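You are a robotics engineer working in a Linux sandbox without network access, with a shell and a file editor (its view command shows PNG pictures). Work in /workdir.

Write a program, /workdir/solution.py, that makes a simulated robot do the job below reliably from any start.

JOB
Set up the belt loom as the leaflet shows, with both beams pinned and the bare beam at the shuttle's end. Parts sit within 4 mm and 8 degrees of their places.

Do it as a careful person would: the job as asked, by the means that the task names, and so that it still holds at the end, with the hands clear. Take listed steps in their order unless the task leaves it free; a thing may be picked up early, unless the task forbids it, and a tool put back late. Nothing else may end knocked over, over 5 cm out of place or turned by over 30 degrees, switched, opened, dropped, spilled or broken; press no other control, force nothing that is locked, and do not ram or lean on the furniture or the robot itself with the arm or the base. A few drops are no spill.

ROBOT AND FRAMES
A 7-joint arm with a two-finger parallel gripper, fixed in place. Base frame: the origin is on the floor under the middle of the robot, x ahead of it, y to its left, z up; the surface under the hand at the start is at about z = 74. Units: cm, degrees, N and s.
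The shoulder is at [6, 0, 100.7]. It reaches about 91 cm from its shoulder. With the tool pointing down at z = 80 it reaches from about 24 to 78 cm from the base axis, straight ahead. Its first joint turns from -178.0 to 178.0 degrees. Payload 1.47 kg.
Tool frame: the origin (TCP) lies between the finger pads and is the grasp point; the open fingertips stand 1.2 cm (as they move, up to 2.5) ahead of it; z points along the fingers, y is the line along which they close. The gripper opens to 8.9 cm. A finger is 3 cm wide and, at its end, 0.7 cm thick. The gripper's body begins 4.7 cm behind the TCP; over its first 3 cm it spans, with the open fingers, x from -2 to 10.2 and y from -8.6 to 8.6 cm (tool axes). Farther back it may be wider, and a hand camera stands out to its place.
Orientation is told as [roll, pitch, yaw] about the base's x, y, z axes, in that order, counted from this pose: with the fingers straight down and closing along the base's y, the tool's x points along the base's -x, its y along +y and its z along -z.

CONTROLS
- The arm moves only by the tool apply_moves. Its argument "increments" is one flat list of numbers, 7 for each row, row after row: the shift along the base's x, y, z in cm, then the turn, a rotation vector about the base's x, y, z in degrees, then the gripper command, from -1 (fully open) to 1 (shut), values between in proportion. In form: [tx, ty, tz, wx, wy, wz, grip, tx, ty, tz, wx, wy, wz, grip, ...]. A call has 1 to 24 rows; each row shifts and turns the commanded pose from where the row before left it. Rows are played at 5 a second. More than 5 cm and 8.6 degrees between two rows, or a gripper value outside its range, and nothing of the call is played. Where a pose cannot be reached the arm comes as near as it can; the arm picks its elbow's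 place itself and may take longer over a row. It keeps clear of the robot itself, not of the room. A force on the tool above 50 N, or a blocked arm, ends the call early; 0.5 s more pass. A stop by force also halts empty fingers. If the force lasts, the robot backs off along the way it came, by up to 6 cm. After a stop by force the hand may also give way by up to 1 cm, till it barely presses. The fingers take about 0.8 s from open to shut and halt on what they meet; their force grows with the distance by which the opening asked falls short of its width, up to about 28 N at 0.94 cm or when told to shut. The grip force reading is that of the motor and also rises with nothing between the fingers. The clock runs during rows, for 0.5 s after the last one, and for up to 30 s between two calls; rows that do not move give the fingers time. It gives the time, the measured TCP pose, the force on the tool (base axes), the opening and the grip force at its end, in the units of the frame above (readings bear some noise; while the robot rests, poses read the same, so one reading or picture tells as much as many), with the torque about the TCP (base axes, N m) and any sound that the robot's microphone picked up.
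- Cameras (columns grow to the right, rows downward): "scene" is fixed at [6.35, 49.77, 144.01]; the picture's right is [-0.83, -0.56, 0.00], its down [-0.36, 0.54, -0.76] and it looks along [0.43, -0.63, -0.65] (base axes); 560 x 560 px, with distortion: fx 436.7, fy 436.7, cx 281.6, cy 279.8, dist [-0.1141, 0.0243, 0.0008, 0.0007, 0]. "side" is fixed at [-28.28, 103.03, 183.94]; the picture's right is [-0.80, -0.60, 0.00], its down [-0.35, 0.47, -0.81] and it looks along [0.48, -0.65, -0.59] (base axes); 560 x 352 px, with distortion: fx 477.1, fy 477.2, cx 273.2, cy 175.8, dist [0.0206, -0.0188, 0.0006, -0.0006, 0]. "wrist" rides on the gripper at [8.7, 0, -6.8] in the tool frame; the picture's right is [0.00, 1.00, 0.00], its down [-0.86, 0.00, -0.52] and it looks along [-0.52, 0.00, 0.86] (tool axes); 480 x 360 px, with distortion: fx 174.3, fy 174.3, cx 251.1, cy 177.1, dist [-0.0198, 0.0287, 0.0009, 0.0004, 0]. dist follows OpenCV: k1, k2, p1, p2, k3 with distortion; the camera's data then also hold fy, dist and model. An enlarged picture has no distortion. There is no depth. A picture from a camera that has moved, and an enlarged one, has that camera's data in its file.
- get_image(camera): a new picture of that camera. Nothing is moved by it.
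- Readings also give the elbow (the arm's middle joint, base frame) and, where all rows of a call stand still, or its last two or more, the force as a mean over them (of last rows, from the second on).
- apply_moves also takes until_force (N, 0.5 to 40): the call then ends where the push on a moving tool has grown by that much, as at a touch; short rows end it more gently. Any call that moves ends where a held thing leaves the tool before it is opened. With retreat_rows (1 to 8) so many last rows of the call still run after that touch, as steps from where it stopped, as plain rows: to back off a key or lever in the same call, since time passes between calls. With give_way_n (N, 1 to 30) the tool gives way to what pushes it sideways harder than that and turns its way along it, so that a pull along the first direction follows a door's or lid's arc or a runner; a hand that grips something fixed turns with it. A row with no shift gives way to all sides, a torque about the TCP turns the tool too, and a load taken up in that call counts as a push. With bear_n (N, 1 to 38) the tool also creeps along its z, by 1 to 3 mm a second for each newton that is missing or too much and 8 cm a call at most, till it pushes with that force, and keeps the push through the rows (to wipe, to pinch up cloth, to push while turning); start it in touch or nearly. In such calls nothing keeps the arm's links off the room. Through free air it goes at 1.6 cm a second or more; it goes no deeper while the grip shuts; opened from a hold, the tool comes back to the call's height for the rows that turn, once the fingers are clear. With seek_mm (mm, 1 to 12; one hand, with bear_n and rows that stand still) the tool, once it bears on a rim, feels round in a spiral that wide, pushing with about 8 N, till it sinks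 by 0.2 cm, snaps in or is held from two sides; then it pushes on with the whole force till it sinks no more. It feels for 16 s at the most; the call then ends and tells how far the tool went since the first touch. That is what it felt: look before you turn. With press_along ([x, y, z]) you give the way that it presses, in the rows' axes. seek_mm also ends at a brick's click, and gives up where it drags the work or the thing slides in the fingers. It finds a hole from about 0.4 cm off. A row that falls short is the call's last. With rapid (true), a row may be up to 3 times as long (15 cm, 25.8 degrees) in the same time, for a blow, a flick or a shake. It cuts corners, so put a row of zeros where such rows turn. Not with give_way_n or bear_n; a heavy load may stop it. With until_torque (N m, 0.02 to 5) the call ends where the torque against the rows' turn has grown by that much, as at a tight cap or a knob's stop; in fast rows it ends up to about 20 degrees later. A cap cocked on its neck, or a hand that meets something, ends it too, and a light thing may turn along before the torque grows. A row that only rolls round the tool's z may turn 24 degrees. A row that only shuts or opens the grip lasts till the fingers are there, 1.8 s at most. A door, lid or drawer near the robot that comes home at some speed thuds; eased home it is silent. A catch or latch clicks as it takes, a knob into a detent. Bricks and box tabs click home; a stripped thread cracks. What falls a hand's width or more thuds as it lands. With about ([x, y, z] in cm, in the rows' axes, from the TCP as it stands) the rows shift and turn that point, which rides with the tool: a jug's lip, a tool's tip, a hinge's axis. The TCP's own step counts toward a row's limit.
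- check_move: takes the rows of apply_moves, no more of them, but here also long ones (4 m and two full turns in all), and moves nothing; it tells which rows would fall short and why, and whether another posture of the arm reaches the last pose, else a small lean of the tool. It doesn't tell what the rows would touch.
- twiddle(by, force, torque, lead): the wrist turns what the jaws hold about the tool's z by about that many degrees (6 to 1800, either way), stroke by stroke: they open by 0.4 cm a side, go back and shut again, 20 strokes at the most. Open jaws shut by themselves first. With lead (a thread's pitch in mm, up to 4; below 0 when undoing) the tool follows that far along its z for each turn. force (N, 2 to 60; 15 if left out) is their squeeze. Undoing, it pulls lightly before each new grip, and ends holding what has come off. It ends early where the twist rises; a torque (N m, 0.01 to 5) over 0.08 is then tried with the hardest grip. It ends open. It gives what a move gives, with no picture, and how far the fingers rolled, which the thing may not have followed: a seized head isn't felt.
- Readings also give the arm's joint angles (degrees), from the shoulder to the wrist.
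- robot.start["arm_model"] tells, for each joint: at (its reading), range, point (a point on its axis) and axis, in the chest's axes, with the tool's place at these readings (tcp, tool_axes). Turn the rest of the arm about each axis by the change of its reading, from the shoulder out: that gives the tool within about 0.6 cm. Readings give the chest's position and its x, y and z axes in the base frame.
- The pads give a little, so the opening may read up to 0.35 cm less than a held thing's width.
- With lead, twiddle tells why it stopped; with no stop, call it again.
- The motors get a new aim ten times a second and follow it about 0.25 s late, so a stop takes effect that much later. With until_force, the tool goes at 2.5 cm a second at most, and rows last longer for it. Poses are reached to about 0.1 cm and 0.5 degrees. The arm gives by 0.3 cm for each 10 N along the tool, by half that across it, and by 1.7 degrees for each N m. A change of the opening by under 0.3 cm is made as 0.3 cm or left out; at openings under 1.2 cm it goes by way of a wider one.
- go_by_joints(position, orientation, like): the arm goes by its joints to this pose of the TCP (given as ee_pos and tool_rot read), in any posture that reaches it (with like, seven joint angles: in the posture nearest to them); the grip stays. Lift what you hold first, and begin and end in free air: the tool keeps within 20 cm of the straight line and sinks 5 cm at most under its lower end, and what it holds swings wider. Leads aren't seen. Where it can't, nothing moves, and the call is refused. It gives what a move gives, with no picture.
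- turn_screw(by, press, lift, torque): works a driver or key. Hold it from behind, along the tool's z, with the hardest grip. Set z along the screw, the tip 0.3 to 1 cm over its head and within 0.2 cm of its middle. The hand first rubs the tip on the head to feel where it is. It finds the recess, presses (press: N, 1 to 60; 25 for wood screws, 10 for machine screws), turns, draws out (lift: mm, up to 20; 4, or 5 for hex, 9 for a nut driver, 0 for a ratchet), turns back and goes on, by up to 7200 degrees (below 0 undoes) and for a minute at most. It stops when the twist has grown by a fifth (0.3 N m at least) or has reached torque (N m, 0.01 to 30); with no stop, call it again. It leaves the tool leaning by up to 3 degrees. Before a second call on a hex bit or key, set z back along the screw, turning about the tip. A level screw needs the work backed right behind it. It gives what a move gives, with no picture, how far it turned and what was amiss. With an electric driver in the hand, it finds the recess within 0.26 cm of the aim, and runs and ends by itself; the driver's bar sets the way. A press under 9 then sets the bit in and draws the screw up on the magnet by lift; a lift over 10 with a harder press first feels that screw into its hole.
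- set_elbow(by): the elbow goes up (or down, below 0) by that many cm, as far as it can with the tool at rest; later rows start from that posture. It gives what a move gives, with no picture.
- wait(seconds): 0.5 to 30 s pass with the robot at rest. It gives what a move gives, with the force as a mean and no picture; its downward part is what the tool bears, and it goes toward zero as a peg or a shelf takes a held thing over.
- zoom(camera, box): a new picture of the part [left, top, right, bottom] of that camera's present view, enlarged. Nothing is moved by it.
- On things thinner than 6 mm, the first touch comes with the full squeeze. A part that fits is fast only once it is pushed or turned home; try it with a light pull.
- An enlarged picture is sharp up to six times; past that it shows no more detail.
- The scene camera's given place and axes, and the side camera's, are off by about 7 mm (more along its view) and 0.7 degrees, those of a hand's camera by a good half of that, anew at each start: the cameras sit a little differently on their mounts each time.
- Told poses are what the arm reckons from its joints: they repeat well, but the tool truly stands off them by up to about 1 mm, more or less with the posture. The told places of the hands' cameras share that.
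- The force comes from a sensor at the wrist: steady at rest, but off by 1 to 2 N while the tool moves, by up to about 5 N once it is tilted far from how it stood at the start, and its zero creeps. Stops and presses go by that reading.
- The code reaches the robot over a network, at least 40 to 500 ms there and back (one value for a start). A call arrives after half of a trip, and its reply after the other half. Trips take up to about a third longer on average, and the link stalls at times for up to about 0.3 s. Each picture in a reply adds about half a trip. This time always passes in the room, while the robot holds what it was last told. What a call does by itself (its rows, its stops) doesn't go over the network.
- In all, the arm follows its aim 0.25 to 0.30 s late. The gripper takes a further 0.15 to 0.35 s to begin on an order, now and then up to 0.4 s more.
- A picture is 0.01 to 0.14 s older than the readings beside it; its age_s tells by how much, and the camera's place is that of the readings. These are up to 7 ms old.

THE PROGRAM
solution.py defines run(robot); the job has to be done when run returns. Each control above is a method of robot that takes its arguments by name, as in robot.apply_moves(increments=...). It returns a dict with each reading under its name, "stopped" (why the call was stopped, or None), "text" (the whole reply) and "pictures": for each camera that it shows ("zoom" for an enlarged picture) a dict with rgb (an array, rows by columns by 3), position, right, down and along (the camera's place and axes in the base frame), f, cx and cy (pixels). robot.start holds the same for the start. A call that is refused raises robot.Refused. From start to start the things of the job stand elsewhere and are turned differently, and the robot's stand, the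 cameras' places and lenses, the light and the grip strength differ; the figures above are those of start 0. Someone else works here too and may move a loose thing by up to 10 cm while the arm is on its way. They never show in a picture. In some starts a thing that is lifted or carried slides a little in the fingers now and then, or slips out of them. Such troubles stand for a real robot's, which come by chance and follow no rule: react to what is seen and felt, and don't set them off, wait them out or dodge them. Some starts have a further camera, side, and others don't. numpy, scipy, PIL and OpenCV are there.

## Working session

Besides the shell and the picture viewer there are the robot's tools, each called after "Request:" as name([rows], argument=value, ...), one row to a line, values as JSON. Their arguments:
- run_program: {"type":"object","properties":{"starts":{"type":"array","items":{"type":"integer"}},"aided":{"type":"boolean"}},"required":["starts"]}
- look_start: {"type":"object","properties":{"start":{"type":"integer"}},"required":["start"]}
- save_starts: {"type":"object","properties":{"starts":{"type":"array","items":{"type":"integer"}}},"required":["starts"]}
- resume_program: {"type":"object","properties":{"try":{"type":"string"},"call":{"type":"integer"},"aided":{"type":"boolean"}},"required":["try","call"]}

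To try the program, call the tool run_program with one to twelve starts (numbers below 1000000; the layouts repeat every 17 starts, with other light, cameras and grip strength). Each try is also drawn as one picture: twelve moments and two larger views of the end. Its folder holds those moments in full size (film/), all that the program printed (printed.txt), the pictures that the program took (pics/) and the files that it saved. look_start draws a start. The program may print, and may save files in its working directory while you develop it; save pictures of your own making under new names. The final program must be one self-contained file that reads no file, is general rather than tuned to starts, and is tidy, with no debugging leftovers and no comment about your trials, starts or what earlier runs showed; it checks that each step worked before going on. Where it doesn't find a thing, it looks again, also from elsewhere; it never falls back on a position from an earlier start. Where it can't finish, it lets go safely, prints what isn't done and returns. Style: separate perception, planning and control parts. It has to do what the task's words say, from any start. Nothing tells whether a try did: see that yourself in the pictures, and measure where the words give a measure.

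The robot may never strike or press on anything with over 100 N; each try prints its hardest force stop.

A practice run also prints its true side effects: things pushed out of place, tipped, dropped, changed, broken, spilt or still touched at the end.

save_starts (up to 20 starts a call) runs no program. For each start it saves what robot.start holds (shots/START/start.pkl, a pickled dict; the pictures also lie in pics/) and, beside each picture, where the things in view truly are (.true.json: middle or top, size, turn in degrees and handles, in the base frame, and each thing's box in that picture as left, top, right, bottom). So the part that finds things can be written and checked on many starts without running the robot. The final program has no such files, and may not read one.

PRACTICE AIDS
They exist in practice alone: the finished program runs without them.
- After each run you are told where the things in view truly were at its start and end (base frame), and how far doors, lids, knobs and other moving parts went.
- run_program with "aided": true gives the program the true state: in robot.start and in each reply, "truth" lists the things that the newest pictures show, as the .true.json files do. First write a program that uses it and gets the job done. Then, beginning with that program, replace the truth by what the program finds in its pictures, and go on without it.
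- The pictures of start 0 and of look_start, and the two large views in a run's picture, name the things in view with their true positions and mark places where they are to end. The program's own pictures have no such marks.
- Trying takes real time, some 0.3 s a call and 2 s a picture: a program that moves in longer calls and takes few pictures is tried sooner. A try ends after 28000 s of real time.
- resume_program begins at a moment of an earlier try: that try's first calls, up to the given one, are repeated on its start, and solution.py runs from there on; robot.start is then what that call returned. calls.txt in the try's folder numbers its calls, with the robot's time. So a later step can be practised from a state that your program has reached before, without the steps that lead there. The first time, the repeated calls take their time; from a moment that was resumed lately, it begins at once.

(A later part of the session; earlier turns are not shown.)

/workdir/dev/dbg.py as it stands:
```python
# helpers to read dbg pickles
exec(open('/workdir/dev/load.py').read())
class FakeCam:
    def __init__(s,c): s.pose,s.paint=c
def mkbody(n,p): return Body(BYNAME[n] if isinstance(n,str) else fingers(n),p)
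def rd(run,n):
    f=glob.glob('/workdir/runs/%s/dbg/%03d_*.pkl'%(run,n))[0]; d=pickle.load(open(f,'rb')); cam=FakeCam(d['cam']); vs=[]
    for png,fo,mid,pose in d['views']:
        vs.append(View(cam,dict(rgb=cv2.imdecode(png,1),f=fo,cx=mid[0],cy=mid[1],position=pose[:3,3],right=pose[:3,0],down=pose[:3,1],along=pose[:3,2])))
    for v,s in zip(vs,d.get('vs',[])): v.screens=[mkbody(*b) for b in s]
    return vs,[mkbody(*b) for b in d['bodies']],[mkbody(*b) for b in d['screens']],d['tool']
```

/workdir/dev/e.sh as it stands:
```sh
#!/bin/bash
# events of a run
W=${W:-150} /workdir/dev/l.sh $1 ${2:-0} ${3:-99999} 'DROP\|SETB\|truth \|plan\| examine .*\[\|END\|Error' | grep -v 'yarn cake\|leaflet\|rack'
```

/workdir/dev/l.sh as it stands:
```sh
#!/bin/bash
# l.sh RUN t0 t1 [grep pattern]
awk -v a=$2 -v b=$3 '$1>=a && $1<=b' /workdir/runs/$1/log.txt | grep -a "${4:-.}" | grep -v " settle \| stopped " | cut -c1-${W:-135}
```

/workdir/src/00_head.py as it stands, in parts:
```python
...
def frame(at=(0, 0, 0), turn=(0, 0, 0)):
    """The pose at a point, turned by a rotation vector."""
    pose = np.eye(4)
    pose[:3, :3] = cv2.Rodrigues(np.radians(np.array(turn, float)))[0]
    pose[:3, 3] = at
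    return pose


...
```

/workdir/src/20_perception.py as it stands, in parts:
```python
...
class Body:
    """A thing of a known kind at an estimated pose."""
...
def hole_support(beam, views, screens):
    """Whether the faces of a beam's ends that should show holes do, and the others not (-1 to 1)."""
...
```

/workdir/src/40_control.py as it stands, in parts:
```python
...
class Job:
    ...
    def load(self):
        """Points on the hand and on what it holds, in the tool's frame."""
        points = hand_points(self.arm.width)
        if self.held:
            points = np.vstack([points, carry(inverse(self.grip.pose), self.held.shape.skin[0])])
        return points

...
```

```bash
cd /workdir && dev/e.sh 034_start68 | head -50; cat dev/drop.py; cat dev/tail.py
```

```text
41 ==== plan shuttle 0.35 [40.28 10.53 77.22|179.8 0.1 -12.7] [42.84 -11.90 79.17|180.0 -0.0 -96.1] 2.00 2.00 True
93 DROP shuttle 0.61
96 SETBACK the shuttle slipped out of the fingers
101 truth weaving shuttle (42.90 9.10 75.10) 150.00 152
133 examine shuttle [43.10 9.21 75.11|179.9 27.2 149.7] 0.68 [43.04 9.16 75.11|180.0 27.0 149.8] 0.66 0.69
133 ==== plan shuttle 62.22 [40.63 7.21 77.27|149.5 -26.5 74.5] [34.29 -37.71 81.90|-180.0 60.0 -135.0] 2.00 2.00 False
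195 truth weaving shuttle (37.40 -29.40 75.10) -18.00 152
195 SETBACK the shuttle is not where it was put
238 examine shuttle [37.56 -29.42 75.13|179.8 27.0 162.1] 0.83 [37.53 -29.51 75.15|179.8 -32.7 -17.6] 0.61 0.63
238 ==== plan shuttle 59.31 [35.86 -30.44 77.19|-143.5 24.7 -90.4] [37.71 -33.79 80.40|180.0 -60.0 -135.0] 2.00 2.00 False
274 SETBACK the shuttle is not where it was seen
317 examine shuttle [37.54 -29.43 75.09|180.0 -27.2 -17.7] 0.84 [37.55 -29.46 75.07|179.8 28.2 162.2] 0.70 0.73
317 ==== plan shuttle 59.91 [36.03 -30.45 77.20|-148.1 26.3 -92.4] [34.29 -36.21 80.40|180.0 -60.0 45.0] 2.00 2.00 False
370 SETBACK the shuttle cannot be made out between the fingers
398 ==== plan shuttle 11.11 [38.12 42.02 109.01|-179.9 11.8 108.1] [37.30 37.70 80.46|180.0 -60.0 -45.0] None 2.00 False
412 SETBACK the shuttle cannot be made out between the fingers
439 ==== plan shuttle 11.11 [42.15 41.96 108.99|-179.9 11.9 71.9] [37.30 36.70 80.46|180.0 -60.0 -45.0] None 2.00 False
452 SETBACK the shuttle cannot be made out between the fingers
483 truth weaving shuttle (38.60 35.50 75.10) -91.00 152
519 examine shuttle [38.67 35.74 74.93|180.0 -27.3 89.5] 0.71 [38.63 35.54 75.08|180.0 28.2 89.3] 0.68 0.70
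519 ==== plan shuttle 59.07 [40.05 36.67 77.22|148.3 26.1 -15.9] [38.21 -33.29 80.40|180.0 -60.0 -135.0] 2.00 2.00 False
572 SETBACK the shuttle cannot be made out between the fingers
598 ==== plan shuttle 11.11 [38.19 42.05 108.96|-179.9 11.9 108.2] [37.31 36.69 80.37|180.0 -60.0 -45.0] None 2.00 False
610 SETBACK the shuttle cannot be made out between the fingers
637 ==== plan shuttle 11.11 [42.09 42.05 108.93|-179.9 12.0 71.9] [37.31 35.69 80.37|180.0 -60.0 -45.0] None 2.00 False
649 SETBACK the shuttle cannot be made out between the fingers
680 truth weaving shuttle (38.80 34.70 75.10) 86.00 152
715 examine shuttle [38.92 35.10 74.92|179.9 -27.2 85.7] 0.72 [38.86 34.82 75.10|179.9 27.7 86.1] 0.69 0.71
715 ==== plan shuttle 59.04 [40.32 35.85 77.25|148.7 26.2 -18.9] [38.21 -33.29 80.40|180.0 -60.0 -135.0] 2.00 2.00 False
766 SETBACK the shuttle cannot be made out between the fingers
794 ==== plan shuttle 11.11 [38.12 42.04 109.02|179.9 12.0 108.1] [37.27 37.23 80.44|180.0 -60.0 -45.0] None 2.00 False
808 SETBACK the shuttle cannot be made out between the fingers
835 ==== plan shuttle 11.11 [42.14 42.00 109.05|-179.7 12.0 72.0] [37.27 37.23 80.44|180.0 -60.0 -45.0] None 2.00 False
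847 SETBACK the shuttle cannot be made out between the fingers
878 truth weaving shuttle (38.50 36.30 75.10) -96.00 152
911 examine shuttle [38.62 36.56 74.92|179.6 -27.6 84.5] 0.71 [38.52 36.31 75.12|179.6 -27.3 -95.2] 0.62 0.65
911 ==== plan shuttle 58.97 [37.24 37.55 77.28|-149.3 26.0 -170.6] [37.29 37.71 80.40|180.0 -60.0 -45.0] 2.00 2.00 False
969 SETBACK the shuttle cannot be made out between the fingers
998 ==== plan shuttle 11.11 [38.08 42.09 109.05|179.8 12.0 108.0] [37.30 37.20 80.34|180.0 -60.0 -45.0] None 2.00 False
1011 SETBACK the shuttle cannot be made out between the fingers
1039 ==== plan shuttle 11.11 [42.13 42.01 109.05|-179.8 11.8 72.1] [37.80 36.70 80.34|180.0 -60.0 -45.0] None 2.00 False
1051 SETBACK the shuttle cannot be made out between the fingers
1083 truth weaving shuttle (39.20 34.20 75.10) -90.00 152
1117 examine shuttle [39.27 34.32 75.10|180.0 -28.4 90.5] 0.85 [39.19 34.27 75.03|179.9 26.9 -90.0] 0.65 0.67
1117 ==== plan shuttle 59.04 [40.59 33.18 77.19|-149.6 26.5 14.7] [34.29 -36.21 80.40|180.0 -60.0 45.0] 2.00 2.00 False
1170 SETBACK the shuttle cannot be made out between the fingers
1199 ==== plan shuttle 11.11 [38.17 41.94 109.05|179.9 11.8 107.9] [37.78 36.22 80.41|180.0 -60.0 -45.0] None 2.00 False
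1212 SETBACK the shuttle cannot be made out between the fingers
1242 ==== plan shuttle 11.11 [42.27 41.90 109.08|180.0 12.1 71.9] [37.28 36.22 80.41|180.0 -60.0 -45.0] None 2.00 False
1254 SETBACK the shuttle cannot be made out between the fingers
# practice only: drop some parts on the way
_cross=Job.cross; _D={}
def cross(self,pose):
    arm=self.arm
    if not _D:
        _D['rg']=np.random.default_rng(int(abs(sum(arm.robot.start['pictures']['wrist']['position']))*1e4)+int(arm.robot.start['pictures']['wrist']['f']*100))
        _D['k']=[PARTS[i] for i in _D['rg'].choice(7,4,replace=False,p=np.array([1,1,1.2,1,1.3,1.3,1.7])/8.5)]
    rg=_D['rg']
    if self.held and self.held.kind in _D['k'] and self.fumbles==0 and rg.random()<1/max(1,len(self.planner.due_berths())):
        _D['k'].remove(self.held.kind)
        lifted,over=self.planner.route(arm.tool,pose,self.load()); f=rg.uniform(-.2,1.1); L=arm.linkage
        if f>0:
            arm.move(lifted); p=L.forward(L.posture(lifted)*(1-min(f,1))+L.posture(over)*min(f,1))[0]; _cross(self,p)
        v=np.r_[unit(over[:2,3]-lifted[:2,3])*rg.uniform(0,1.5),.3,rg.normal(size=2)*3,0].clip(-5,5)
        note('DROP',self.held.kind.name,f)
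        arm.grip=1-2*(arm.width+1.5)/8.88; arm.play([v]*4); arm.open_to(0); self.check_hold()
    _cross(self,pose)
Job.cross=cross

# ---- dev
import os,time,pickle,warnings,traceback
warnings.filterwarnings('ignore',message='Gimbal')
cv2.setNumThreads(1)
_log=open('log.txt','w'); _S={'n':0,'job':None,'t0':time.time()}; os.makedirs('dbg',exist_ok=True)
def fmt(a):
    if isinstance(a,np.ndarray) and a.shape==(4,4): return '[%.2f %.2f %.2f|%.1f %.1f %.1f]'%(*a[:3,3],*Rotation.from_matrix(a[:3,:3]).as_euler('xyz',degrees=True))
    if isinstance(a,(float,np.floating)) or (isinstance(a,np.ndarray) and a.ndim==0): return '%.2f'%a
    if isinstance(a,(np.ndarray,tuple,list)): return '('+' '.join(fmt(x) for x in a)+')'
    return str(a)
def note(tag,*a):
    j=_S['job']; print('%.0f'%(j.arm.reading['t'] if j else 0),tag,*map(fmt,a),file=_log,flush=True)
def show(tag,views,bodies,screens):
    _S['n']+=1; note('show',_S['n'],tag); cam=views[0].camera
    pk=lambda bs:[(b.kind.name if b.kind.name!='fingers' else _S['job'].arm.width,b.pose) for b in bs]
    pickle.dump(dict(views=[(cv2.imencode('.jpg',v.rgb,[1,97,cv2.IMWRITE_JPEG_SAMPLING_FACTOR,cv2.IMWRITE_JPEG_SAMPLING_FACTOR_444])[1],v.focal,v.middle,v.pose) for v in views],vs=[pk(v.screens) for v in views],cam=(cam.pose,cam.paint),bodies=pk(bodies),screens=pk(screens),tool=_S['job'].arm.tool),open('dbg/%03d_%s.pkl'%(_S['n'],tag),'wb'))
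_init=Job.__init__
def _i(s,r): _init(s,r); _S['job']=s
Job.__init__=_i
_run=run
class _Spy:
    def __init__(s,r): s.r=r; s.seen=list(r.start.get('truth') or [])
    def __getattr__(s,n): return getattr(s.r,n)
    def zoom(s,**k):
        a=s.r.zoom(**k); j=_S['job']
        for t in a.get('truth') or []:
            if j.held and t['name'].endswith(j.held.kind.name) and length(j.carried().centre-t['centre'])<3:
                note('truth-held',j.arm.tool[:3,:3].T@(t['centre']-j.held.centre),t['tilt']); continue
            if not any(t['name']==u['name'] and length(np.subtract(t['centre'],u['centre']))<.25 for u in s.seen):
                s.seen.append(t); note('truth',t['name'],t['centre'],t['yaw'],t['tilt'])
        return a
def run(robot):
    try: _run(_Spy(robot))
    except Exception: traceback.print_exc(file=_log); print(traceback.format_exc()[-300:])
    note('END real %.0f cpu %.0f'%(time.time()-_S['t0'],time.process_time()))
```

```bash
cd /workdir && W=170 dev/l.sh 034_start68 130 420 '.' | grep -v -e guess -e spot -e settle | head -90; cat dev/v.py dev/c.py
```

```text
133 examine shuttle [43.10 9.21 75.11|179.9 27.2 149.7] 0.68 [43.04 9.16 75.11|180.0 27.0 149.8] 0.66 0.69
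133 show 4 examine
133 show 5 survey
133 ==== plan shuttle 62.22 [40.63 7.21 77.27|149.5 -26.5 74.5] [34.29 -37.71 81.90|-180.0 60.0 -135.0] 2.00 2.00 False
170 inspect shuttle [43.05 9.20 75.05|179.8 26.9 149.8] (0.01 0.04 -0.06 0.14 0.04 0.03) 0.71 0.72
170 show 6 inspect
172 inspect shuttle [43.06 9.20 75.01|179.9 27.0 149.7] (0.01 0.00 -0.04 -0.10 -0.11 -0.08) 0.75 0.76
172 show 7 inspect
176 at pick (-0.05 -0.13 0.08) (-0.10 0.30 0.40)
178 shut 3.12 (-0.10 0.20 0.50)
185 truth-held (0.10 0.13 -0.19) 90
185 stranger 0.00
188 truth-held (0.11 0.12 -0.25) 90
188 held (0.00 -0.04 -0.02 0.17 0.06 -0.36) 0.62 (0.10 -0.24 4.28) 0.67
188 show 8 sight
188 sight (-0.10 -0.18 3.60 -2.88 3.17 -0.10) (0.00 0.00 0.00)
195 truth weaving shuttle (37.40 -29.40 75.10) -18.00 152
195 inspect shuttle [35.90 -35.94 79.02|90.0 -0.1 134.5] (-0.15 0.10 -0.05 -127.71 -126.64 0.20) 0.15 0.28
195 show 9 inspect
195 check [9.72 24.71 3.82|-90.1 0.0 141.1]
195 SETBACK the shuttle is not where it was put
220 base (-0.02 -0.02 0.04 0.01 0.07 -0.09) 0.77
220 kept ((loom  0.77) (leafl 0.81) (post  0.76) (pin r 0.75) (red w 0.69) (bare  0.74) (heddl 0.71) (tall  0.72) (tall  0.72) (short 0.65) (short 0.63) (short 0.60) (sho
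220 found shuttle [37.56 -29.42 75.13|179.8 27.0 162.1] 0.83
238 examine shuttle [37.56 -29.42 75.13|179.8 27.0 162.1] 0.83 [37.53 -29.51 75.15|179.8 -32.7 -17.6] 0.61 0.63
238 show 10 examine
238 show 11 survey
238 ==== plan shuttle 59.31 [35.86 -30.44 77.19|-143.5 24.7 -90.4] [37.71 -33.79 80.40|180.0 -60.0 -135.0] 2.00 2.00 False
274 inspect shuttle [37.45 -29.60 75.18|179.9 -32.4 -17.6] (-0.08 -0.09 0.03 0.19 0.33 0.11) 0.42 0.46
274 show 12 inspect
274 SETBACK the shuttle is not where it was seen
301 base (0.02 0.00 -0.02 -0.03 0.04 -0.02) 0.78
301 kept ((loom  0.78) (leafl 0.77) (post  0.75) (pin r 0.74) (red w 0.62) (bare  0.71) (heddl 0.67) (tall  0.72) (tall  0.70) (short 0.66) (short 0.63) (short 0.61) (sho
301 found shuttle [37.54 -29.43 75.09|180.0 -27.2 -17.7] 0.84
317 examine shuttle [37.54 -29.43 75.09|180.0 -27.2 -17.7] 0.84 [37.55 -29.46 75.07|179.8 28.2 162.2] 0.70 0.73
317 show 13 examine
317 show 14 survey
317 ==== plan shuttle 59.91 [36.03 -30.45 77.20|-148.1 26.3 -92.4] [34.29 -36.21 80.40|180.0 -60.0 45.0] 2.00 2.00 False
353 inspect shuttle [37.45 -29.44 75.04|179.4 28.1 162.1] (-0.10 0.02 -0.03 0.42 0.02 0.17) 0.63 0.66
353 show 15 inspect
354 inspect shuttle [37.46 -29.40 75.03|179.0 28.0 162.0] (0.01 0.04 -0.01 0.36 -0.04 0.05) 0.64 0.66
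354 show 16 inspect
358 at pick (-0.02 -0.02 0.02) (0.00 0.20 0.50)
360 shut 3.08 (0.00 0.20 0.50)
368 truth-held (0.03 -0.11 -0.20) 89
368 stranger 0.00
370 truth-held (-0.10 -0.13 -0.19) 89
370 held (-0.00 -0.00 -0.01 0.04 -0.06 0.02) 0.24 (-0.29 0.08 0.91) 0.26
370 held (-0.00 -0.00 -0.01 0.04 -0.06 0.02) 0.24 (-0.45 -1.50 8.67) 0.36
370 show 17 sight
370 SETBACK the shuttle cannot be made out between the fingers
379 truth-held (-0.04 0.02 -0.15) 155
381 truth-held (-0.01 0.00 -0.06) 155
384 truth-held (0.06 -0.04 -0.06) 155
386 truth-held (-0.04 0.07 -0.13) 138
389 truth-held (-0.03 -0.01 -0.10) 138
392 truth-held (-0.01 -0.13 -0.12) 138
394 truth-held (-0.04 -0.21 -0.07) 155
397 truth-held (-0.06 -0.15 -0.08) 155
398 truth-held (-0.12 -0.05 -0.10) 155
398 base (-0.05 0.04 0.03 -0.00 -0.10 -0.02) 0.72
398 kept ((loom  0.72) (leafl 0.72) (post  0.76) (pin r 0.74) (red w 0.58) (bare  0.69) (heddl 0.63) (tall  0.73) (tall  0.69) (short 0.66) (short 0.65) (short 0.53) (sho
398 show 18 survey
398 ==== plan shuttle 11.11 [38.12 42.02 109.01|-179.9 11.8 108.1] [37.30 37.70 80.46|180.0 -60.0 -45.0] None 2.00 False
412 truth-held (0.05 0.06 0.02) 89
412 held (0.01 0.02 0.02 -0.06 0.10 -0.05) 0.25 (-0.56 0.44 1.23) 0.27
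412 held (0.01 0.02 0.02 -0.06 0.10 -0.05) 0.25 (-0.92 -1.41 9.46) 0.29
412 show 19 sight
412 SETBACK the shuttle cannot be made out between the fingers
# python3 dev/v.py RUN n[:view] ... -> /tmp/a.png  (RAW=1 no overlay)
exec(open('/workdir/dev/dbg.py').read())
ims=[]
for a in sys.argv[2:]:
    n,_,k=a.partition(':'); vs,bs,sc,tool=rd(sys.argv[1],int(n))
    for v in ([vs[int(k)]] if k else vs):
        if os.environ.get('RAW'): ims.append(overlay(v,[]))
        if os.environ.get('RAW')!='1': ims.append(overlay(v,bs,bs+sc))
c=int(os.environ.get('C',2)); w=1500//c
mont(ims,'/tmp/a.png',c,w)
# c.py RUN n x,y,z r [RUN n x,y,z r ...]: crops round a point in the best K views, O=1 overlay, M=1 materials
exec(open('/workdir/dev/dbg.py').read())
a=sys.argv[1:]; ims=[]; K=int(os.environ.get('K',4)); S=int(os.environ.get('S',260))
for run,n,p,r in zip(a[::4],a[1::4],a[2::4],a[3::4]):
    vs,bs,sc,tool=rd(run,int(n)); p=np.array([eval(p)],float); c=[]
    for v in vs:
        px,d=v.project(p)
        if np.all(px>20) and np.all(px<v.size-20): c.append((d[0],px[0],v))
    c=sorted(c,key=lambda e:length(e[2].pose[:3,3]-p[0]))[:K]
    for d,px,v in c:
        h=float(r)*v.focal/d; z=2 if os.environ.get('O') else 1
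        im=overlay(v,bs,sc or None,2) if z==2 else matpic(v) if os.environ.get('M') else Image.fromarray(v.rgb)
        ims.append(im.crop(tuple(int(q*z) for q in (*(px-h),*(px+h)))).resize((S,S),Image.LANCZOS))
    ims+=[Image.new('RGB',(S,S))]*(K-len(c))
mont(ims,'/tmp/a.png',K,0)
```

```bash
cd /workdir && RAW=2 C=4 python3 dev/v.py 034_start68 8 17 15 16
```

```text
(no output)
```

View /tmp/a.png

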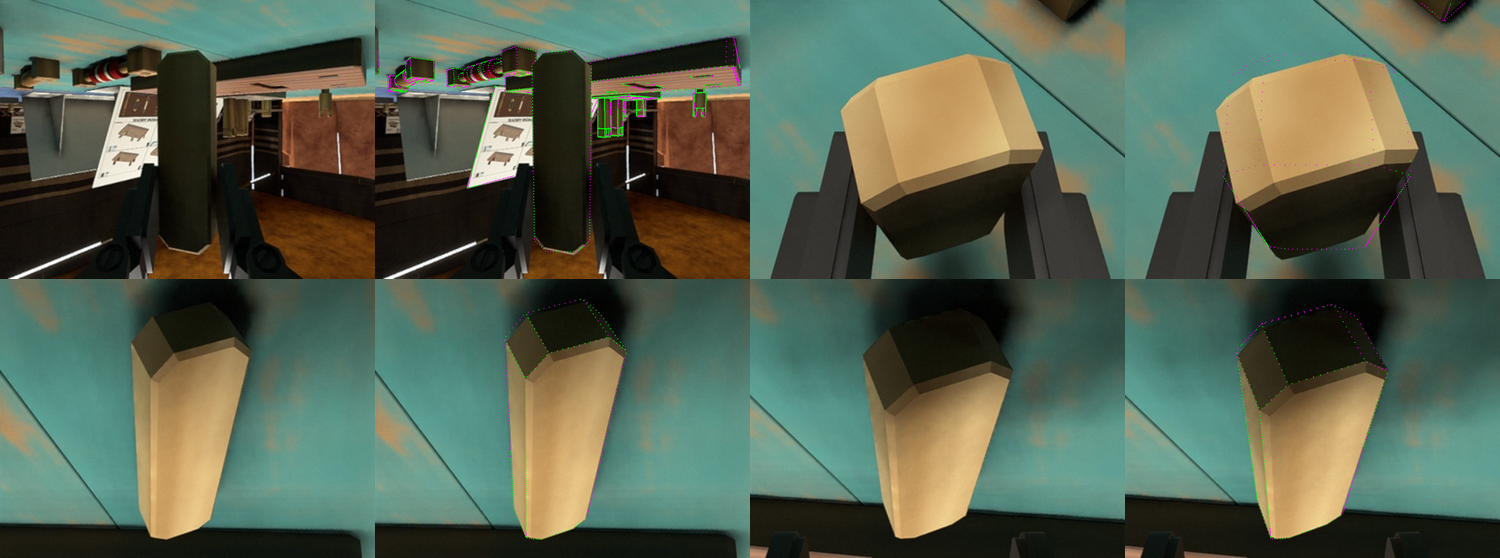

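```bash
cd /workdir && W=200 dev/l.sh 034_start64 700 900 '.' | grep -v -e guess -e spot -e settle -e truth-held | head -60; tail -12 runs/034_start64/log.txt | cut -c1-400; ls runs/034_start64/pics | tail -4; ls runs/034_start64/pics | wc -l
```

```text
703 entered True (0.02 0.02 1.12) (0.90 -0.20 0.20)
706 lowered (0.02 0.05 0.07) (0.40 0.70 0.90)
710 truth tall post (48.60 -2.00 80.80) 159.00 0
710 base (0.02 0.03 0.01 -0.03 -0.04 0.04) 0.82
710 inspect tall post [48.60 -2.03 80.87|0.6 -0.3 158.7] (-0.00 -0.01 -0.06 1.30 0.82 179.87) 0.82 0.83
710 show 47 inspect
710 check [-2.51 4.83 5.52|0.6 -0.2 180.0]
710 ==== plan red warp beam 0.00 [55.28 -30.04 76.85|179.4 0.1 -0.9] [36.61 -2.55 82.72|179.9 -0.1 -111.3] 2.00 2.00 True
718 stranger 0.00
720 truth cream yarn cake (86.00 -60.00 77.00) -90.00 0
720 inspect red warp beam [55.30 -30.04 75.25|0.0 0.3 89.2] (0.02 0.02 0.05 0.28 -0.11 0.10) 0.79 0.84
720 show 48 inspect
723 inspect red warp beam [55.31 -30.07 75.25|0.0 0.1 89.2] (0.01 -0.03 0.01 0.20 -0.02 0.02) 0.77 0.84
723 show 49 inspect
729 at pick (-0.06 -0.02 0.05) (0.30 0.60 0.00)
731 shut 2.27 (0.30 0.60 0.10)
739 stranger 0.00
741 held (0.14 -0.01 0.04 0.07 0.48 0.01) 0.80 (0.14 0.04 0.49) 0.80
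741 base (-0.09 0.05 -0.16 -0.04 0.02 -0.04) 0.78
741 show 50 sight
741 sight (0.03 -0.16 6.44 -0.60 0.07 0.09) (0.00 0.00 0.00)
745 held (-0.01 0.06 0.02 0.01 -0.11 0.02) 0.80 (-0.01 0.02 -0.11) 0.80
745 base (-0.02 0.00 0.01 -0.01 0.02 -0.05) 0.69
745 show 51 sight
745 sight (-0.07 -0.04 3.57 0.14 -0.03 0.12) (0.00 0.00 0.00)
751 entered True (0.09 0.01 2.52) (0.30 0.50 -0.40)
754 lowered (-0.02 0.02 0.09) (0.20 0.90 0.30)
758 truth red warp beam (36.60 -2.60 81.00) 159.00 1
758 base (-0.02 0.00 0.01 0.02 -0.01 0.01) 0.75
758 inspect red warp beam [36.45 -2.51 81.00|0.4 0.1 158.8] (-0.03 -0.04 -0.03 0.05 -1.03 -179.93) 0.81 0.83
758 show 52 inspect
758 check [-13.53 -0.05 5.77|0.3 0.2 -179.8]
758 ==== plan bare beam 0.01 [58.84 -39.14 76.91|-178.7 -0.4 175.9] [61.65 -12.30 82.54|-179.9 0.1 68.7] 2.00 2.00 True
768 stranger 0.00
771 inspect bare beam [59.00 -39.04 75.20|0.4 1.0 86.0] (0.18 0.14 -0.06 0.31 0.03 0.05) 0.80 0.82
771 show 53 inspect
774 inspect bare beam [59.01 -39.06 75.19|0.3 0.6 86.0] (0.01 -0.02 -0.01 0.39 -0.13 -0.03) 0.79 0.82
774 show 54 inspect
780 at pick (-0.03 -0.02 -0.06) (0.30 0.50 0.20)
782 shut 2.09 (0.40 0.50 0.20)
789 DROP bare beam 0.39
793 SETBACK the bare beam slipped out of the fingers
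798 truth bare beam (54.90 -27.80 76.60) 160.00 171
824 base (0.01 -0.09 0.09 0.04 -0.00 -0.04) 0.68
824 kept ((loom  0.68) (leafl 0.81) (post  0.84) (pin r 0.79) (heddl 0.75) (pin 0.62) (pin 0.56) (shutt 0.66) (short 0.63) (short 0.64) (short 0.77) (short 0.74) (tall  0.77) (tall  0.77) (red w 0.66)
824 found bare beam [54.87 -27.86 75.33|0.1 -0.2 158.4] 0.57
824 show 55 survey
824 ==== plan bare beam 0.00 [54.87 -27.85 76.98|179.8 -0.1 -111.6] [61.65 -12.40 82.63|179.9 -0.1 -111.4] 2.00 2.00 True
841 inspect bare beam [54.63 -27.74 75.36|0.3 -0.1 160.5] (-0.24 0.11 0.03 -0.22 -0.04 2.04) 0.48 0.52
841 show 56 inspect
843 inspect bare beam [54.75 -27.78 75.38|0.4 0.1 159.5] (0.12 -0.04 0.02 -0.19 -0.05 -0.99) 0.49 0.53
843 show 57 inspect
849 at pick (0.02 -0.08 0.03) (0.40 0.20 0.00)
851 shut 2.05 (0.00 0.40 0.30)
857 stranger 0.00
859 held (0.01 0.02 -0.01 0.05 -0.68 0.59) 0.48 (-0.03 -1.18 -9.35) 0.85
859 held (0.01 0.02 -0.01 0.05 -0.68 0.59) 0.48 (1.02 -2.43 43.76) 0.89
859 base (0.07 0.05 0.13 0.00 -0.11 0.04) 0.34
859 SETBACK the base is no longer where it was
895 base (-0.05 -0.03 -0.16 0.01 -0.00 -0.13) 0.14
    self.survey()
    ~~~~~~~~~~~^^
  File "solution.py", line 1808, in survey
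    for lead in self.bench.survey(views, self.held) if self.calibrated else ():
                ^^^^^^^^^^^^^^^^^^^^^^^^^^^^^^^^^^^^^^^^^^^^^^^^^^^^^^^^^^^^^^
  File "solution.py", line 1167, in survey
    volume = Volume(views, ground, 27, self.bodies)
  File "solution.py", line 882, in __init__
    points = ground + level * UP
             ~~~~~~~^~~~~~~~~~~~
ValueError: operands could not be broadcast together with shapes (0,) (3,) 
895 END real 860 cpu 126
527_zoom.json
527_zoom.png
529_zoom.json
529_zoom.png
318
```

```bash
cd /workdir && W=170 dev/l.sh 034_start69 130 400 '.' | grep -v -e guess -e spot -e settle -e show | head -50
```

```text
133 base (0.00 -0.01 -0.02 0.02 0.02 0.06) 0.76
133 kept ((loom  0.76) (leafl 0.84) (post  0.83) (pin r 0.73) (red w 0.77) (bare  0.75) (heddl 0.76) (tall  0.81) (tall  0.82) (short 0.73) (short 0.77) (short 0.71) (sho
133 found shuttle [34.53 -0.21 77.94|131.1 89.8 -178.0] 0.76
152 examine shuttle [34.53 -0.21 77.94|131.1 89.8 -178.0] 0.76 [34.52 -0.24 78.02|3.5 89.7 54.4] 0.62 0.64
152 ==== plan shuttle 19.36 [35.64 -1.16 79.47|179.6 -45.0 141.2] [35.52 -37.02 80.45|180.0 45.0 -45.0] 2.00 2.00 False
175 inspect shuttle [34.56 -0.17 78.04|4.9 -89.6 -133.9] (0.04 0.07 0.02 113.30 139.80 1.06) 0.91 0.93
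176 inspect shuttle [34.57 -0.18 78.03|8.3 -89.5 -137.2] (0.01 -0.02 -0.01 113.17 139.92 1.34) 0.91 0.93
182 at pick (-0.00 -0.03 -0.06) (0.50 0.70 -0.40)
184 shut 2.32 (0.70 0.60 0.10)
192 truth-held (0.23 0.12 0.22) 90
192 stranger 0.00
195 truth-held (0.21 -0.04 0.21) 90
195 held (-0.01 0.04 0.04 -0.12 0.02 0.05) 0.73 (0.25 0.22 -1.30) 0.81
195 held (-0.01 0.04 0.04 -0.12 0.02 0.05) 0.73 (0.26 0.22 -1.47) 0.81
195 sight (-0.04 -0.08 3.06 0.92 1.02 0.13) (0.00 0.00 0.00)
205 truth weaving shuttle (34.60 -36.00 79.00) 135.00 90
205 inspect shuttle [34.58 -35.98 78.96|90.0 0.0 -44.7] (0.01 0.01 -0.04 -126.58 -127.61 -0.00) 0.31 0.92
205 check [12.17 34.08 3.71|-90.0 0.3 -47.7]
205 SETBACK the shuttle is not where it was put
234 base (0.00 0.00 0.02 -0.03 -0.01 -0.07) 0.80
234 kept ((loom  0.80) (leafl 0.83) (post  0.81) (pin r 0.74) (red w 0.76) (bare  0.75) (heddl 0.78) (tall  0.79) (tall  0.79) (short 0.73) (short 0.73) (short 0.69) (sho
234 found shuttle [34.41 -35.99 78.99|91.9 1.4 -84.5] 0.44
275 examine shuttle [34.41 -35.99 78.99|91.9 1.4 -84.5] 0.44 [34.59 -35.97 79.02|90.3 0.1 -50.2] 0.40 0.64
275 ==== plan shuttle 16.98 [32.72 -37.53 80.41|-179.8 -60.3 39.6] [39.57 -3.01 79.60|180.0 30.0 -87.2] 2.00 2.00 True
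288 inspect shuttle [34.62 -36.02 79.02|89.9 0.0 -45.5] (0.03 -0.05 -0.01 -0.24 0.21 4.79) 0.38 0.73
290 inspect shuttle [34.62 -36.03 79.02|89.8 0.0 -45.0] (0.00 -0.01 0.00 -0.09 0.07 0.47) 0.47 0.78
296 at pick (-0.01 0.06 0.00) (0.70 -2.50 -1.50)
298 shut 2.80 (0.40 -2.50 -1.40)
307 truth-held (-0.01 0.01 0.04) 0
307 stranger 0.00
310 truth-held (-0.01 0.03 -0.03) 0
310 held (0.01 0.07 0.01 -0.26 -0.13 -0.11) 0.80 (0.02 0.00 -0.13) 0.81
310 truth-held (-0.03 -0.04 -0.04) 0
310 base (-0.06 -0.01 -0.04 0.07 -0.01 -0.04) 0.81
310 sight (0.02 0.01 4.12 -0.04 0.09 0.37) (0.00 0.00 0.00)
313 truth-held (0.00 -0.14 0.03) 0
313 held (0.02 -0.04 0.00 0.04 0.02 0.04) 0.78 (0.02 0.00 0.03) 0.78
313 truth-held (-0.01 -0.10 0.03) 0
313 base (0.00 0.00 0.00 -0.01 0.04 0.05) 0.74
313 sight (-0.04 -0.01 1.38 0.04 0.22 -0.13) (0.00 0.00 0.00)
319 entered True (0.00 -0.01 0.25) (0.30 -1.00 -1.70)
320 lowered (0.02 0.03 0.02) (-0.70 0.50 3.50)
324 truth weaving shuttle (39.50 -1.60 77.20) 3.00 0
324 base (0.01 0.01 -0.03 -0.05 -0.06 -0.01) 0.72
324 inspect shuttle [39.47 -1.59 77.15|0.1 -0.0 3.2] (-0.00 -0.03 0.01 0.40 0.57 -179.99) 0.85 0.88
324 check [5.48 -0.01 1.90|0.1 0.0 -179.7]
324 ==== plan short post 0.00 [42.54 13.91 80.03|179.7 0.1 -117.6] [58.19 4.13 80.96|180.0 -0.0 92.8] 2.00 2.00 True
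332 stranger 0.00
334 inspect short post [42.48 13.95 77.80|0.5 0.1 -29.3] (-0.05 0.03 -0.03 0.02 -1.13 178.30) 0.65 0.72
336 inspect short post [42.47 13.98 77.80|0.6 0.1 -29.3] (-0.00 0.03 0.00 -0.64 -1.66 179.95) 0.64 0.72
```

```bash
cd /workdir && W=230 dev/l.sh 034_start67 860 1130 '.' | grep -v -e guess -e spot -e settle -e truth-held | head -60; W=170 dev/l.sh 034_start67 1490 1530 '.' | grep -v -e guess -e spot -e settle -e truth-held | head -30
```

```text
870 base (-0.01 0.01 0.00 0.03 0.01 0.02) 0.71
870 kept ((loom  0.71) (leafl 0.79) (post  0.84) (pin r 0.69) (heddl 0.72) (pin 0.47) (pin 0.45) (shutt 0.40) (short 0.64) (short 0.66) (short 0.65) (short 0.64) (tall  0.66) (tall  0.70))
870 found red warp beam [62.81 -9.85 77.79|0.5 0.4 86.6] 0.63
890 examine red warp beam [62.81 -9.85 77.79|0.5 0.4 86.6] 0.63 [62.76 -9.82 77.80|0.3 0.1 86.5] 0.68 0.72
890 show 53 examine
890 found bare beam [56.00 -27.77 75.34|0.2 -0.5 -84.3] 0.68
907 examine bare beam [56.00 -27.77 75.34|0.2 -0.5 -84.3] 0.68 [55.97 -27.75 75.26|0.1 0.2 -84.3] 0.65 0.67
907 show 54 examine
907 found shuttle [58.18 -6.07 77.40|167.7 -5.7 -81.6] 0.58
907 show 55 survey
907 ==== plan red warp beam 41.00 [70.36 -10.28 79.42|179.9 0.3 -3.5] [43.00 34.10 76.85|180.0 0.0 90.0] 2.00 2.00 False
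944 inspect red warp beam [62.76 -9.84 77.81|0.1 0.1 86.5] (-0.00 -0.02 0.00 -0.11 -0.17 -0.03) 0.70 0.75
944 show 56 inspect
947 inspect red warp beam [62.82 -9.80 77.85|0.0 0.2 86.5] (0.05 0.04 0.04 -0.04 -0.08 0.01) 0.72 0.79
947 show 57 inspect
953 at pick (0.06 -0.00 0.00) (0.00 0.50 0.50)
955 shut 2.41 (0.10 0.70 0.60)
963 stranger 0.00
966 held (-0.09 0.00 -0.06 -0.04 -0.54 -0.32) 0.66 (-0.14 -0.03 -0.68) 0.67
966 show 58 sight
966 sight (0.03 -0.10 3.60 -0.64 -0.14 0.22) (0.00 0.00 0.00)
976 truth red warp beam (43.00 26.50 75.20) 0.00 0
976 inspect red warp beam [42.95 26.48 75.29|0.1 -0.0 -0.4] (0.00 0.00 -0.05 0.02 -0.15 179.81) 0.75 0.79
976 show 59 inspect
976 check [-29.00 -10.41 -0.01|0.1 0.0 81.2]
976 ==== plan shuttle 62.21 [58.76 -5.75 79.73|-174.1 17.6 -169.8] [43.08 48.50 78.90|180.0 -60.0 0.0] 2.00 2.00 False
1016 stranger 0.00
1018 inspect shuttle [58.14 -6.08 77.39|167.8 -5.7 -81.9] (-0.04 -0.02 -0.01 -0.01 -0.08 -0.34) 0.30 0.40
1018 show 60 inspect
1018 SETBACK the shuttle is not where it was seen
1053 base (-0.00 -0.01 0.02 -0.01 0.02 -0.06) 0.70
1053 kept ((loom  0.70) (leafl 0.80) (post  0.80) (pin r 0.68) (heddl 0.72) (pin 0.53) (pin 0.54) (short 0.66) (short 0.68) (short 0.65) (short 0.64) (tall  0.66) (tall  0.69) (bare  0.67) (red w 0.55))
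1053 found shuttle [58.22 -6.12 77.49|0.1 -0.1 -81.4] 0.44
1095 examine shuttle [58.22 -6.12 77.49|0.1 -0.1 -81.4] 0.44 [58.32 -6.08 77.22|0.2 0.4 -81.9] 0.66 0.77
1095 show 61 examine
1095 show 62 survey
1095 ==== plan red warp beam 0.00 [43.05 26.50 76.76|-179.5 0.5 89.5] [55.52 12.66 82.66|-180.0 -0.0 8.4] 2.00 2.00 True
1105 inspect red warp beam [42.98 26.48 75.21|0.1 0.3 -0.4] (-0.05 -0.01 0.10 0.57 -0.18 0.07) 0.74 0.79
1105 show 63 inspect
1108 inspect red warp beam [42.92 26.48 75.28|0.2 0.1 -0.4] (-0.07 -0.00 0.06 0.16 -0.17 0.00) 0.74 0.79
1108 show 64 inspect
1115 at pick (0.05 -0.01 -0.01) (-0.20 0.20 1.10)
1117 shut 2.23 (-0.10 0.30 1.10)
1124 stranger 0.00
1126 held (-0.00 -0.02 0.06 -0.37 -0.10 -0.03) 0.77 (-0.01 0.06 -0.11) 0.78
1126 base (-0.05 0.03 -0.02 -0.11 -0.02 0.21) 0.76
1126 show 65 sight
1126 sight (0.04 0.02 6.30 -0.12 0.33 -0.42) (0.00 0.00 0.00)
1130 held (0.03 -0.04 -0.09 -0.10 0.01 -0.04) 0.77 (0.03 -0.09 0.02) 0.77
1130 base (-0.01 0.01 0.05 0.03 0.00 -0.01) 0.75
1130 show 66 sight
1130 sight (0.04 0.00 3.61 -0.26 0.40 0.13) (0.00 0.00 0.00)
1495 stranger 0.00
1497 held (0.04 -0.00 0.01 0.02 0.21 -0.01) 0.79 (0.05 0.00 0.28) 0.79
1497 base (0.05 0.02 -0.01 0.03 0.05 -0.05) 0.77
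1497 inspect red warp beam [55.51 12.74 80.99|0.4 6.0 98.4] (-0.07 0.02 -0.01 2.24 -15.51 -178.92) 0.69 0.72
1497 show 90 inspect
1497 show 91 sight
1497 sight (-0.01 -0.10 10.21 -0.45 -0.29 -0.24) (-0.04 0.15 2.57)
1503 held (-0.00 0.00 0.02 0.01 -0.19 -0.02) 0.76 (-0.10 0.00 -1.82) 0.77
1503 base (-0.04 -0.01 -0.00 0.00 -0.02 -0.05) 0.80
1503 inspect red warp beam [55.50 12.74 80.97|178.6 85.0 -83.1] (0.02 0.01 -0.02 -87.97 -13.03 0.29) 0.82 0.86
1503 show 92 inspect
1503 show 93 sight
1503 sight (0.00 0.12 7.68 0.27 -0.23 0.32) (-0.18 1.23 1.22)
1519 entered True (-0.04 -0.01 6.42) (0.30 -0.40 0.40)
1519 END real 1744 cpu 568
```

```bash
cd /workdir && cat dev/dbg.py && cat > /tmp/h.py <<'E'
exec(open('/workdir/dev/dbg.py').read())
import glob,re
out=[]
for run in sorted(glob.glob('/workdir/runs/03[34]_*')):
    r=os.path.basename(run)
    for f in sorted(glob.glob(run+'/dbg/*_inspect.pkl')):
        n=int(os.path.basename(f)[:3]); d=pickle.load(open(f,'rb'))
        if 'beam' not in d['bodies'][0][0] or d['bodies'][0][1][2,3]<80.5: continue
        vs,bs,sc,tool=rd(r,n); b=bs[0]
        up=max(b.pose@b.kind.lookalikes,key=lambda p:p[2,2])
        h=[hole_support(Body(b.kind,up@frame(turn=(0,a,0))),vs,sc) for a in (0,90)]
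        out.append('%s:%d v%d %.0f %.2f %.2f'%(r[-2:],n,len(vs),np.degrees(np.arccos(b.pose[2,2])),*h))
print(' | '.join(out))
E
python3 /tmp/h.py
```

```text
# helpers to read dbg pickles
exec(open('/workdir/dev/load.py').read())
class FakeCam:
    def __init__(s,c): s.pose,s.paint=c
def mkbody(n,p): return Body(BYNAME[n] if isinstance(n,str) else fingers(n),p)
def rd(run,n):
    f=glob.glob('/workdir/runs/%s/dbg/%03d_*.pkl'%(run,n))[0]; d=pickle.load(open(f,'rb')); cam=FakeCam(d['cam']); vs=[]
    for png,fo,mid,pose in d['views']:
        vs.append(View(cam,dict(rgb=cv2.imdecode(png,1),f=fo,cx=mid[0],cy=mid[1],position=pose[:3,3],right=pose[:3,0],down=pose[:3,1],along=pose[:3,2])))
    for v,s in zip(vs,d.get('vs',[])): v.screens=[mkbody(*b) for b in s]
    return vs,[mkbody(*b) for b in d['bodies']],[mkbody(*b) for b in d['screens']],d['tool']
60:76 v2 1 0.93 -0.93 | 60:84 v2 2 0.96 -0.96 | 60:96 v2 0 0.92 -0.92 | 60:98 v2 0 0.43 -0.43 | 60:100 v1 1 0.22 -0.22 | 60:114 v2 2 0.45 -0.45 | 60:116 v2 2 0.00 0.00 | 60:118 v1 2 0.00 0.00 | 61:74 v2 4 0.96 -0.96 | 61:82 v2 31 0.73 -0.73 | 61:83 v1 31 0.56 -0.56 | 61:84 v1 31 0.44 -0.44 | 61:87 v2 7 0.94 -0.94 | 61:94 v2 23 0.84 -0.84 | 61:96 v2 22 0.00 0.00 | 61:98 v1 22 0.00 0.00 | 61:111 v2 9 0.52 -0.52 | 61:113 v2 9 0.00 0.00 | 61:115 v1 9 0.00 0.00 | 61:129 v3 1 0.93 -0.93 | 61:130 v3 1 0.86 -0.86 | 65:69 v2 45 -0.82 0.82 | 65:70 v1 45 0.24 -0.24 | 65:71 v1 45 0.18 -0.18 | 65:74 v2 14 0.93 -0.93 | 65:79 v2 15 0.96 -0.96 | 65:82 v2 14 0.92 -0.92 | 65:84 v2 14 0.69 -0.69 | 65:86 v1 15 0.00 0.00 | 71:56 v2 14 0.95 -0.95 | 71:61 v2 2 0.96 -0.96 | 71:64 v2 13 0.90 -0.90 | 71:66 v2 13 0.00 0.00 | 71:68 v1 16 0.00 0.00 | 71:84 v2 2 0.84 -0.84 | 71:86 v2 1 0.82 -0.82 | 71:88 v1 3 0.80 -0.80 | 71:105 v3 3 0.93 -0.93 | 71:106 v3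 3 0.93 -0.93 | 72:90 v2 8 0.96 -0.96 | 72:98 v2 63 -0.77 0.77 | 72:99 v1 117 -0.82 0.82 | 72:100 v1 118 -0.91 0.91 | 72:101 v1 118 -0.88 0.88 | 72:104 v2 69 -0.95 0.95 | 72:105 v1 111 -0.81 0.81 | 72:106 v1 68 -0.90 0.90 | 72:107 v1 68 -0.73 0.73 | 72:108 v1 67 -0.68 0.68 | 72:111 v2 15 0.95 -0.95 | 72:114 v2 11 0.90 -0.90 | 72:116 v2 12 0.00 0.00 | 72:118 v1 12 0.42 -0.42 | 72:122 v2 15 0.77 -0.77 | 72:124 v2 15 0.72 -0.72 | 72:126 v1 14 0.69 -0.69 | 72:143 v3 2 0.85 -0.85 | 72:144 v3 2 0.92 -0.92 | 62:56 v2 1 0.85 -0.85 | 62:64 v2 15 0.95 -0.95 | 62:71 v2 2 0.89 -0.89 | 62:73 v2 1 0.00 0.00 | 62:75 v1 1 0.00 0.00 | 62:79 v2 11 0.30 -0.30 | 62:81 v2 14 0.00 0.00 | 62:83 v1 15 0.00 0.00 | 62:97 v3 2 0.93 -0.93 | 62:98 v3 1 0.93 -0.93 | 64:52 v2 0 0.96 -0.96 | 66:68 v1 90 -0.69 0.69 | 66:69 v1 90 -0.19 0.19 | 66:70 v1 90 0.36 -0.36 | 66:73 v2 1 0.97 -0.97 | 66:81 v2 1 0.89 -0.89 | 66:84 v2 2 0.94 -0.94 | 66:86 v2 2 0.00 0.00 | 66:88 v1 2 0.87 -0.87 | 66:92 v2 2 0.93 -0.93 | 66:94 v2 1 0.78 -0.78 | 66:96 v1 1 0.75 -0.75 | 66:113 v3 2 0.93 -0.93 | 66:114 v3 2 0.92 -0.92 | 67:67 v2 4 0.96 -0.96 | 67:76 v2 60 -0.95 0.95 | 67:77 v1 119 -0.87 0.87 | 67:78 v1 120 -0.90 0.90 | 67:79 v1 121 -0.90 0.90 | 67:82 v2 71 -0.95 0.95 | 67:83 v1 70 -0.57 0.57 | 67:84 v1 70 -0.50 0.50 | 67:87 v2 14 0.93 -0.93 | 67:90 v2 6 0.88 -0.88 | 67:92 v2 95 0.00 0.00 | 69:59 v2 13 0.95 -0.95 | 69:69 v2 33 0.93 -0.93 | 69:70 v1 33 0.52 -0.52 | 69:71 v1 33 0.41 -0.41 | 69:74 v2 3 0.95 -0.95 | 69:77 v2 14 0.88 -0.88 | 69:79 v2 14 0.00 0.00 | 69:81 v1 14 0.00 0.00 | 69:85 v2 6 0.88 -0.88 | 69:87 v2 6 0.00 0.00 | 69:89 v1 6 0.81 -0.81 | 69:106 v3 0 0.93 -0.93 | 69:107 v3 2 0.86 -0.86
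```

```bash
cd /workdir; for r in runs/03[234]_*; do echo -n "$(basename $r): "; for b in 'red warp' 'bare'; do grep "truth $b" $r/log.txt | awk '{printf "%s ", $NF}'; echo -n '/ '; done; echo; done
```

```text
032_start75: 0 / 90 124 / 
032_start80: 15 / 90 90 75 / 
033_start60: 0 1 / 0 2 / 
033_start61: 5 / 90 31 / 
033_start65: 90 90 45 / 15 / 
033_start71: 15 / 2 / 
033_start72: 8 / 90 60 / 
033_start74: 121 / / 
034_start62: 1 / 180 165 / 
034_start64: 1 / 171 / 
034_start66: 90 90 179 / 0 1 / 
034_start67: 0 0 4 / 90 58 / 
034_start68: / / 
034_start69: 14 / 90 147 / 
```

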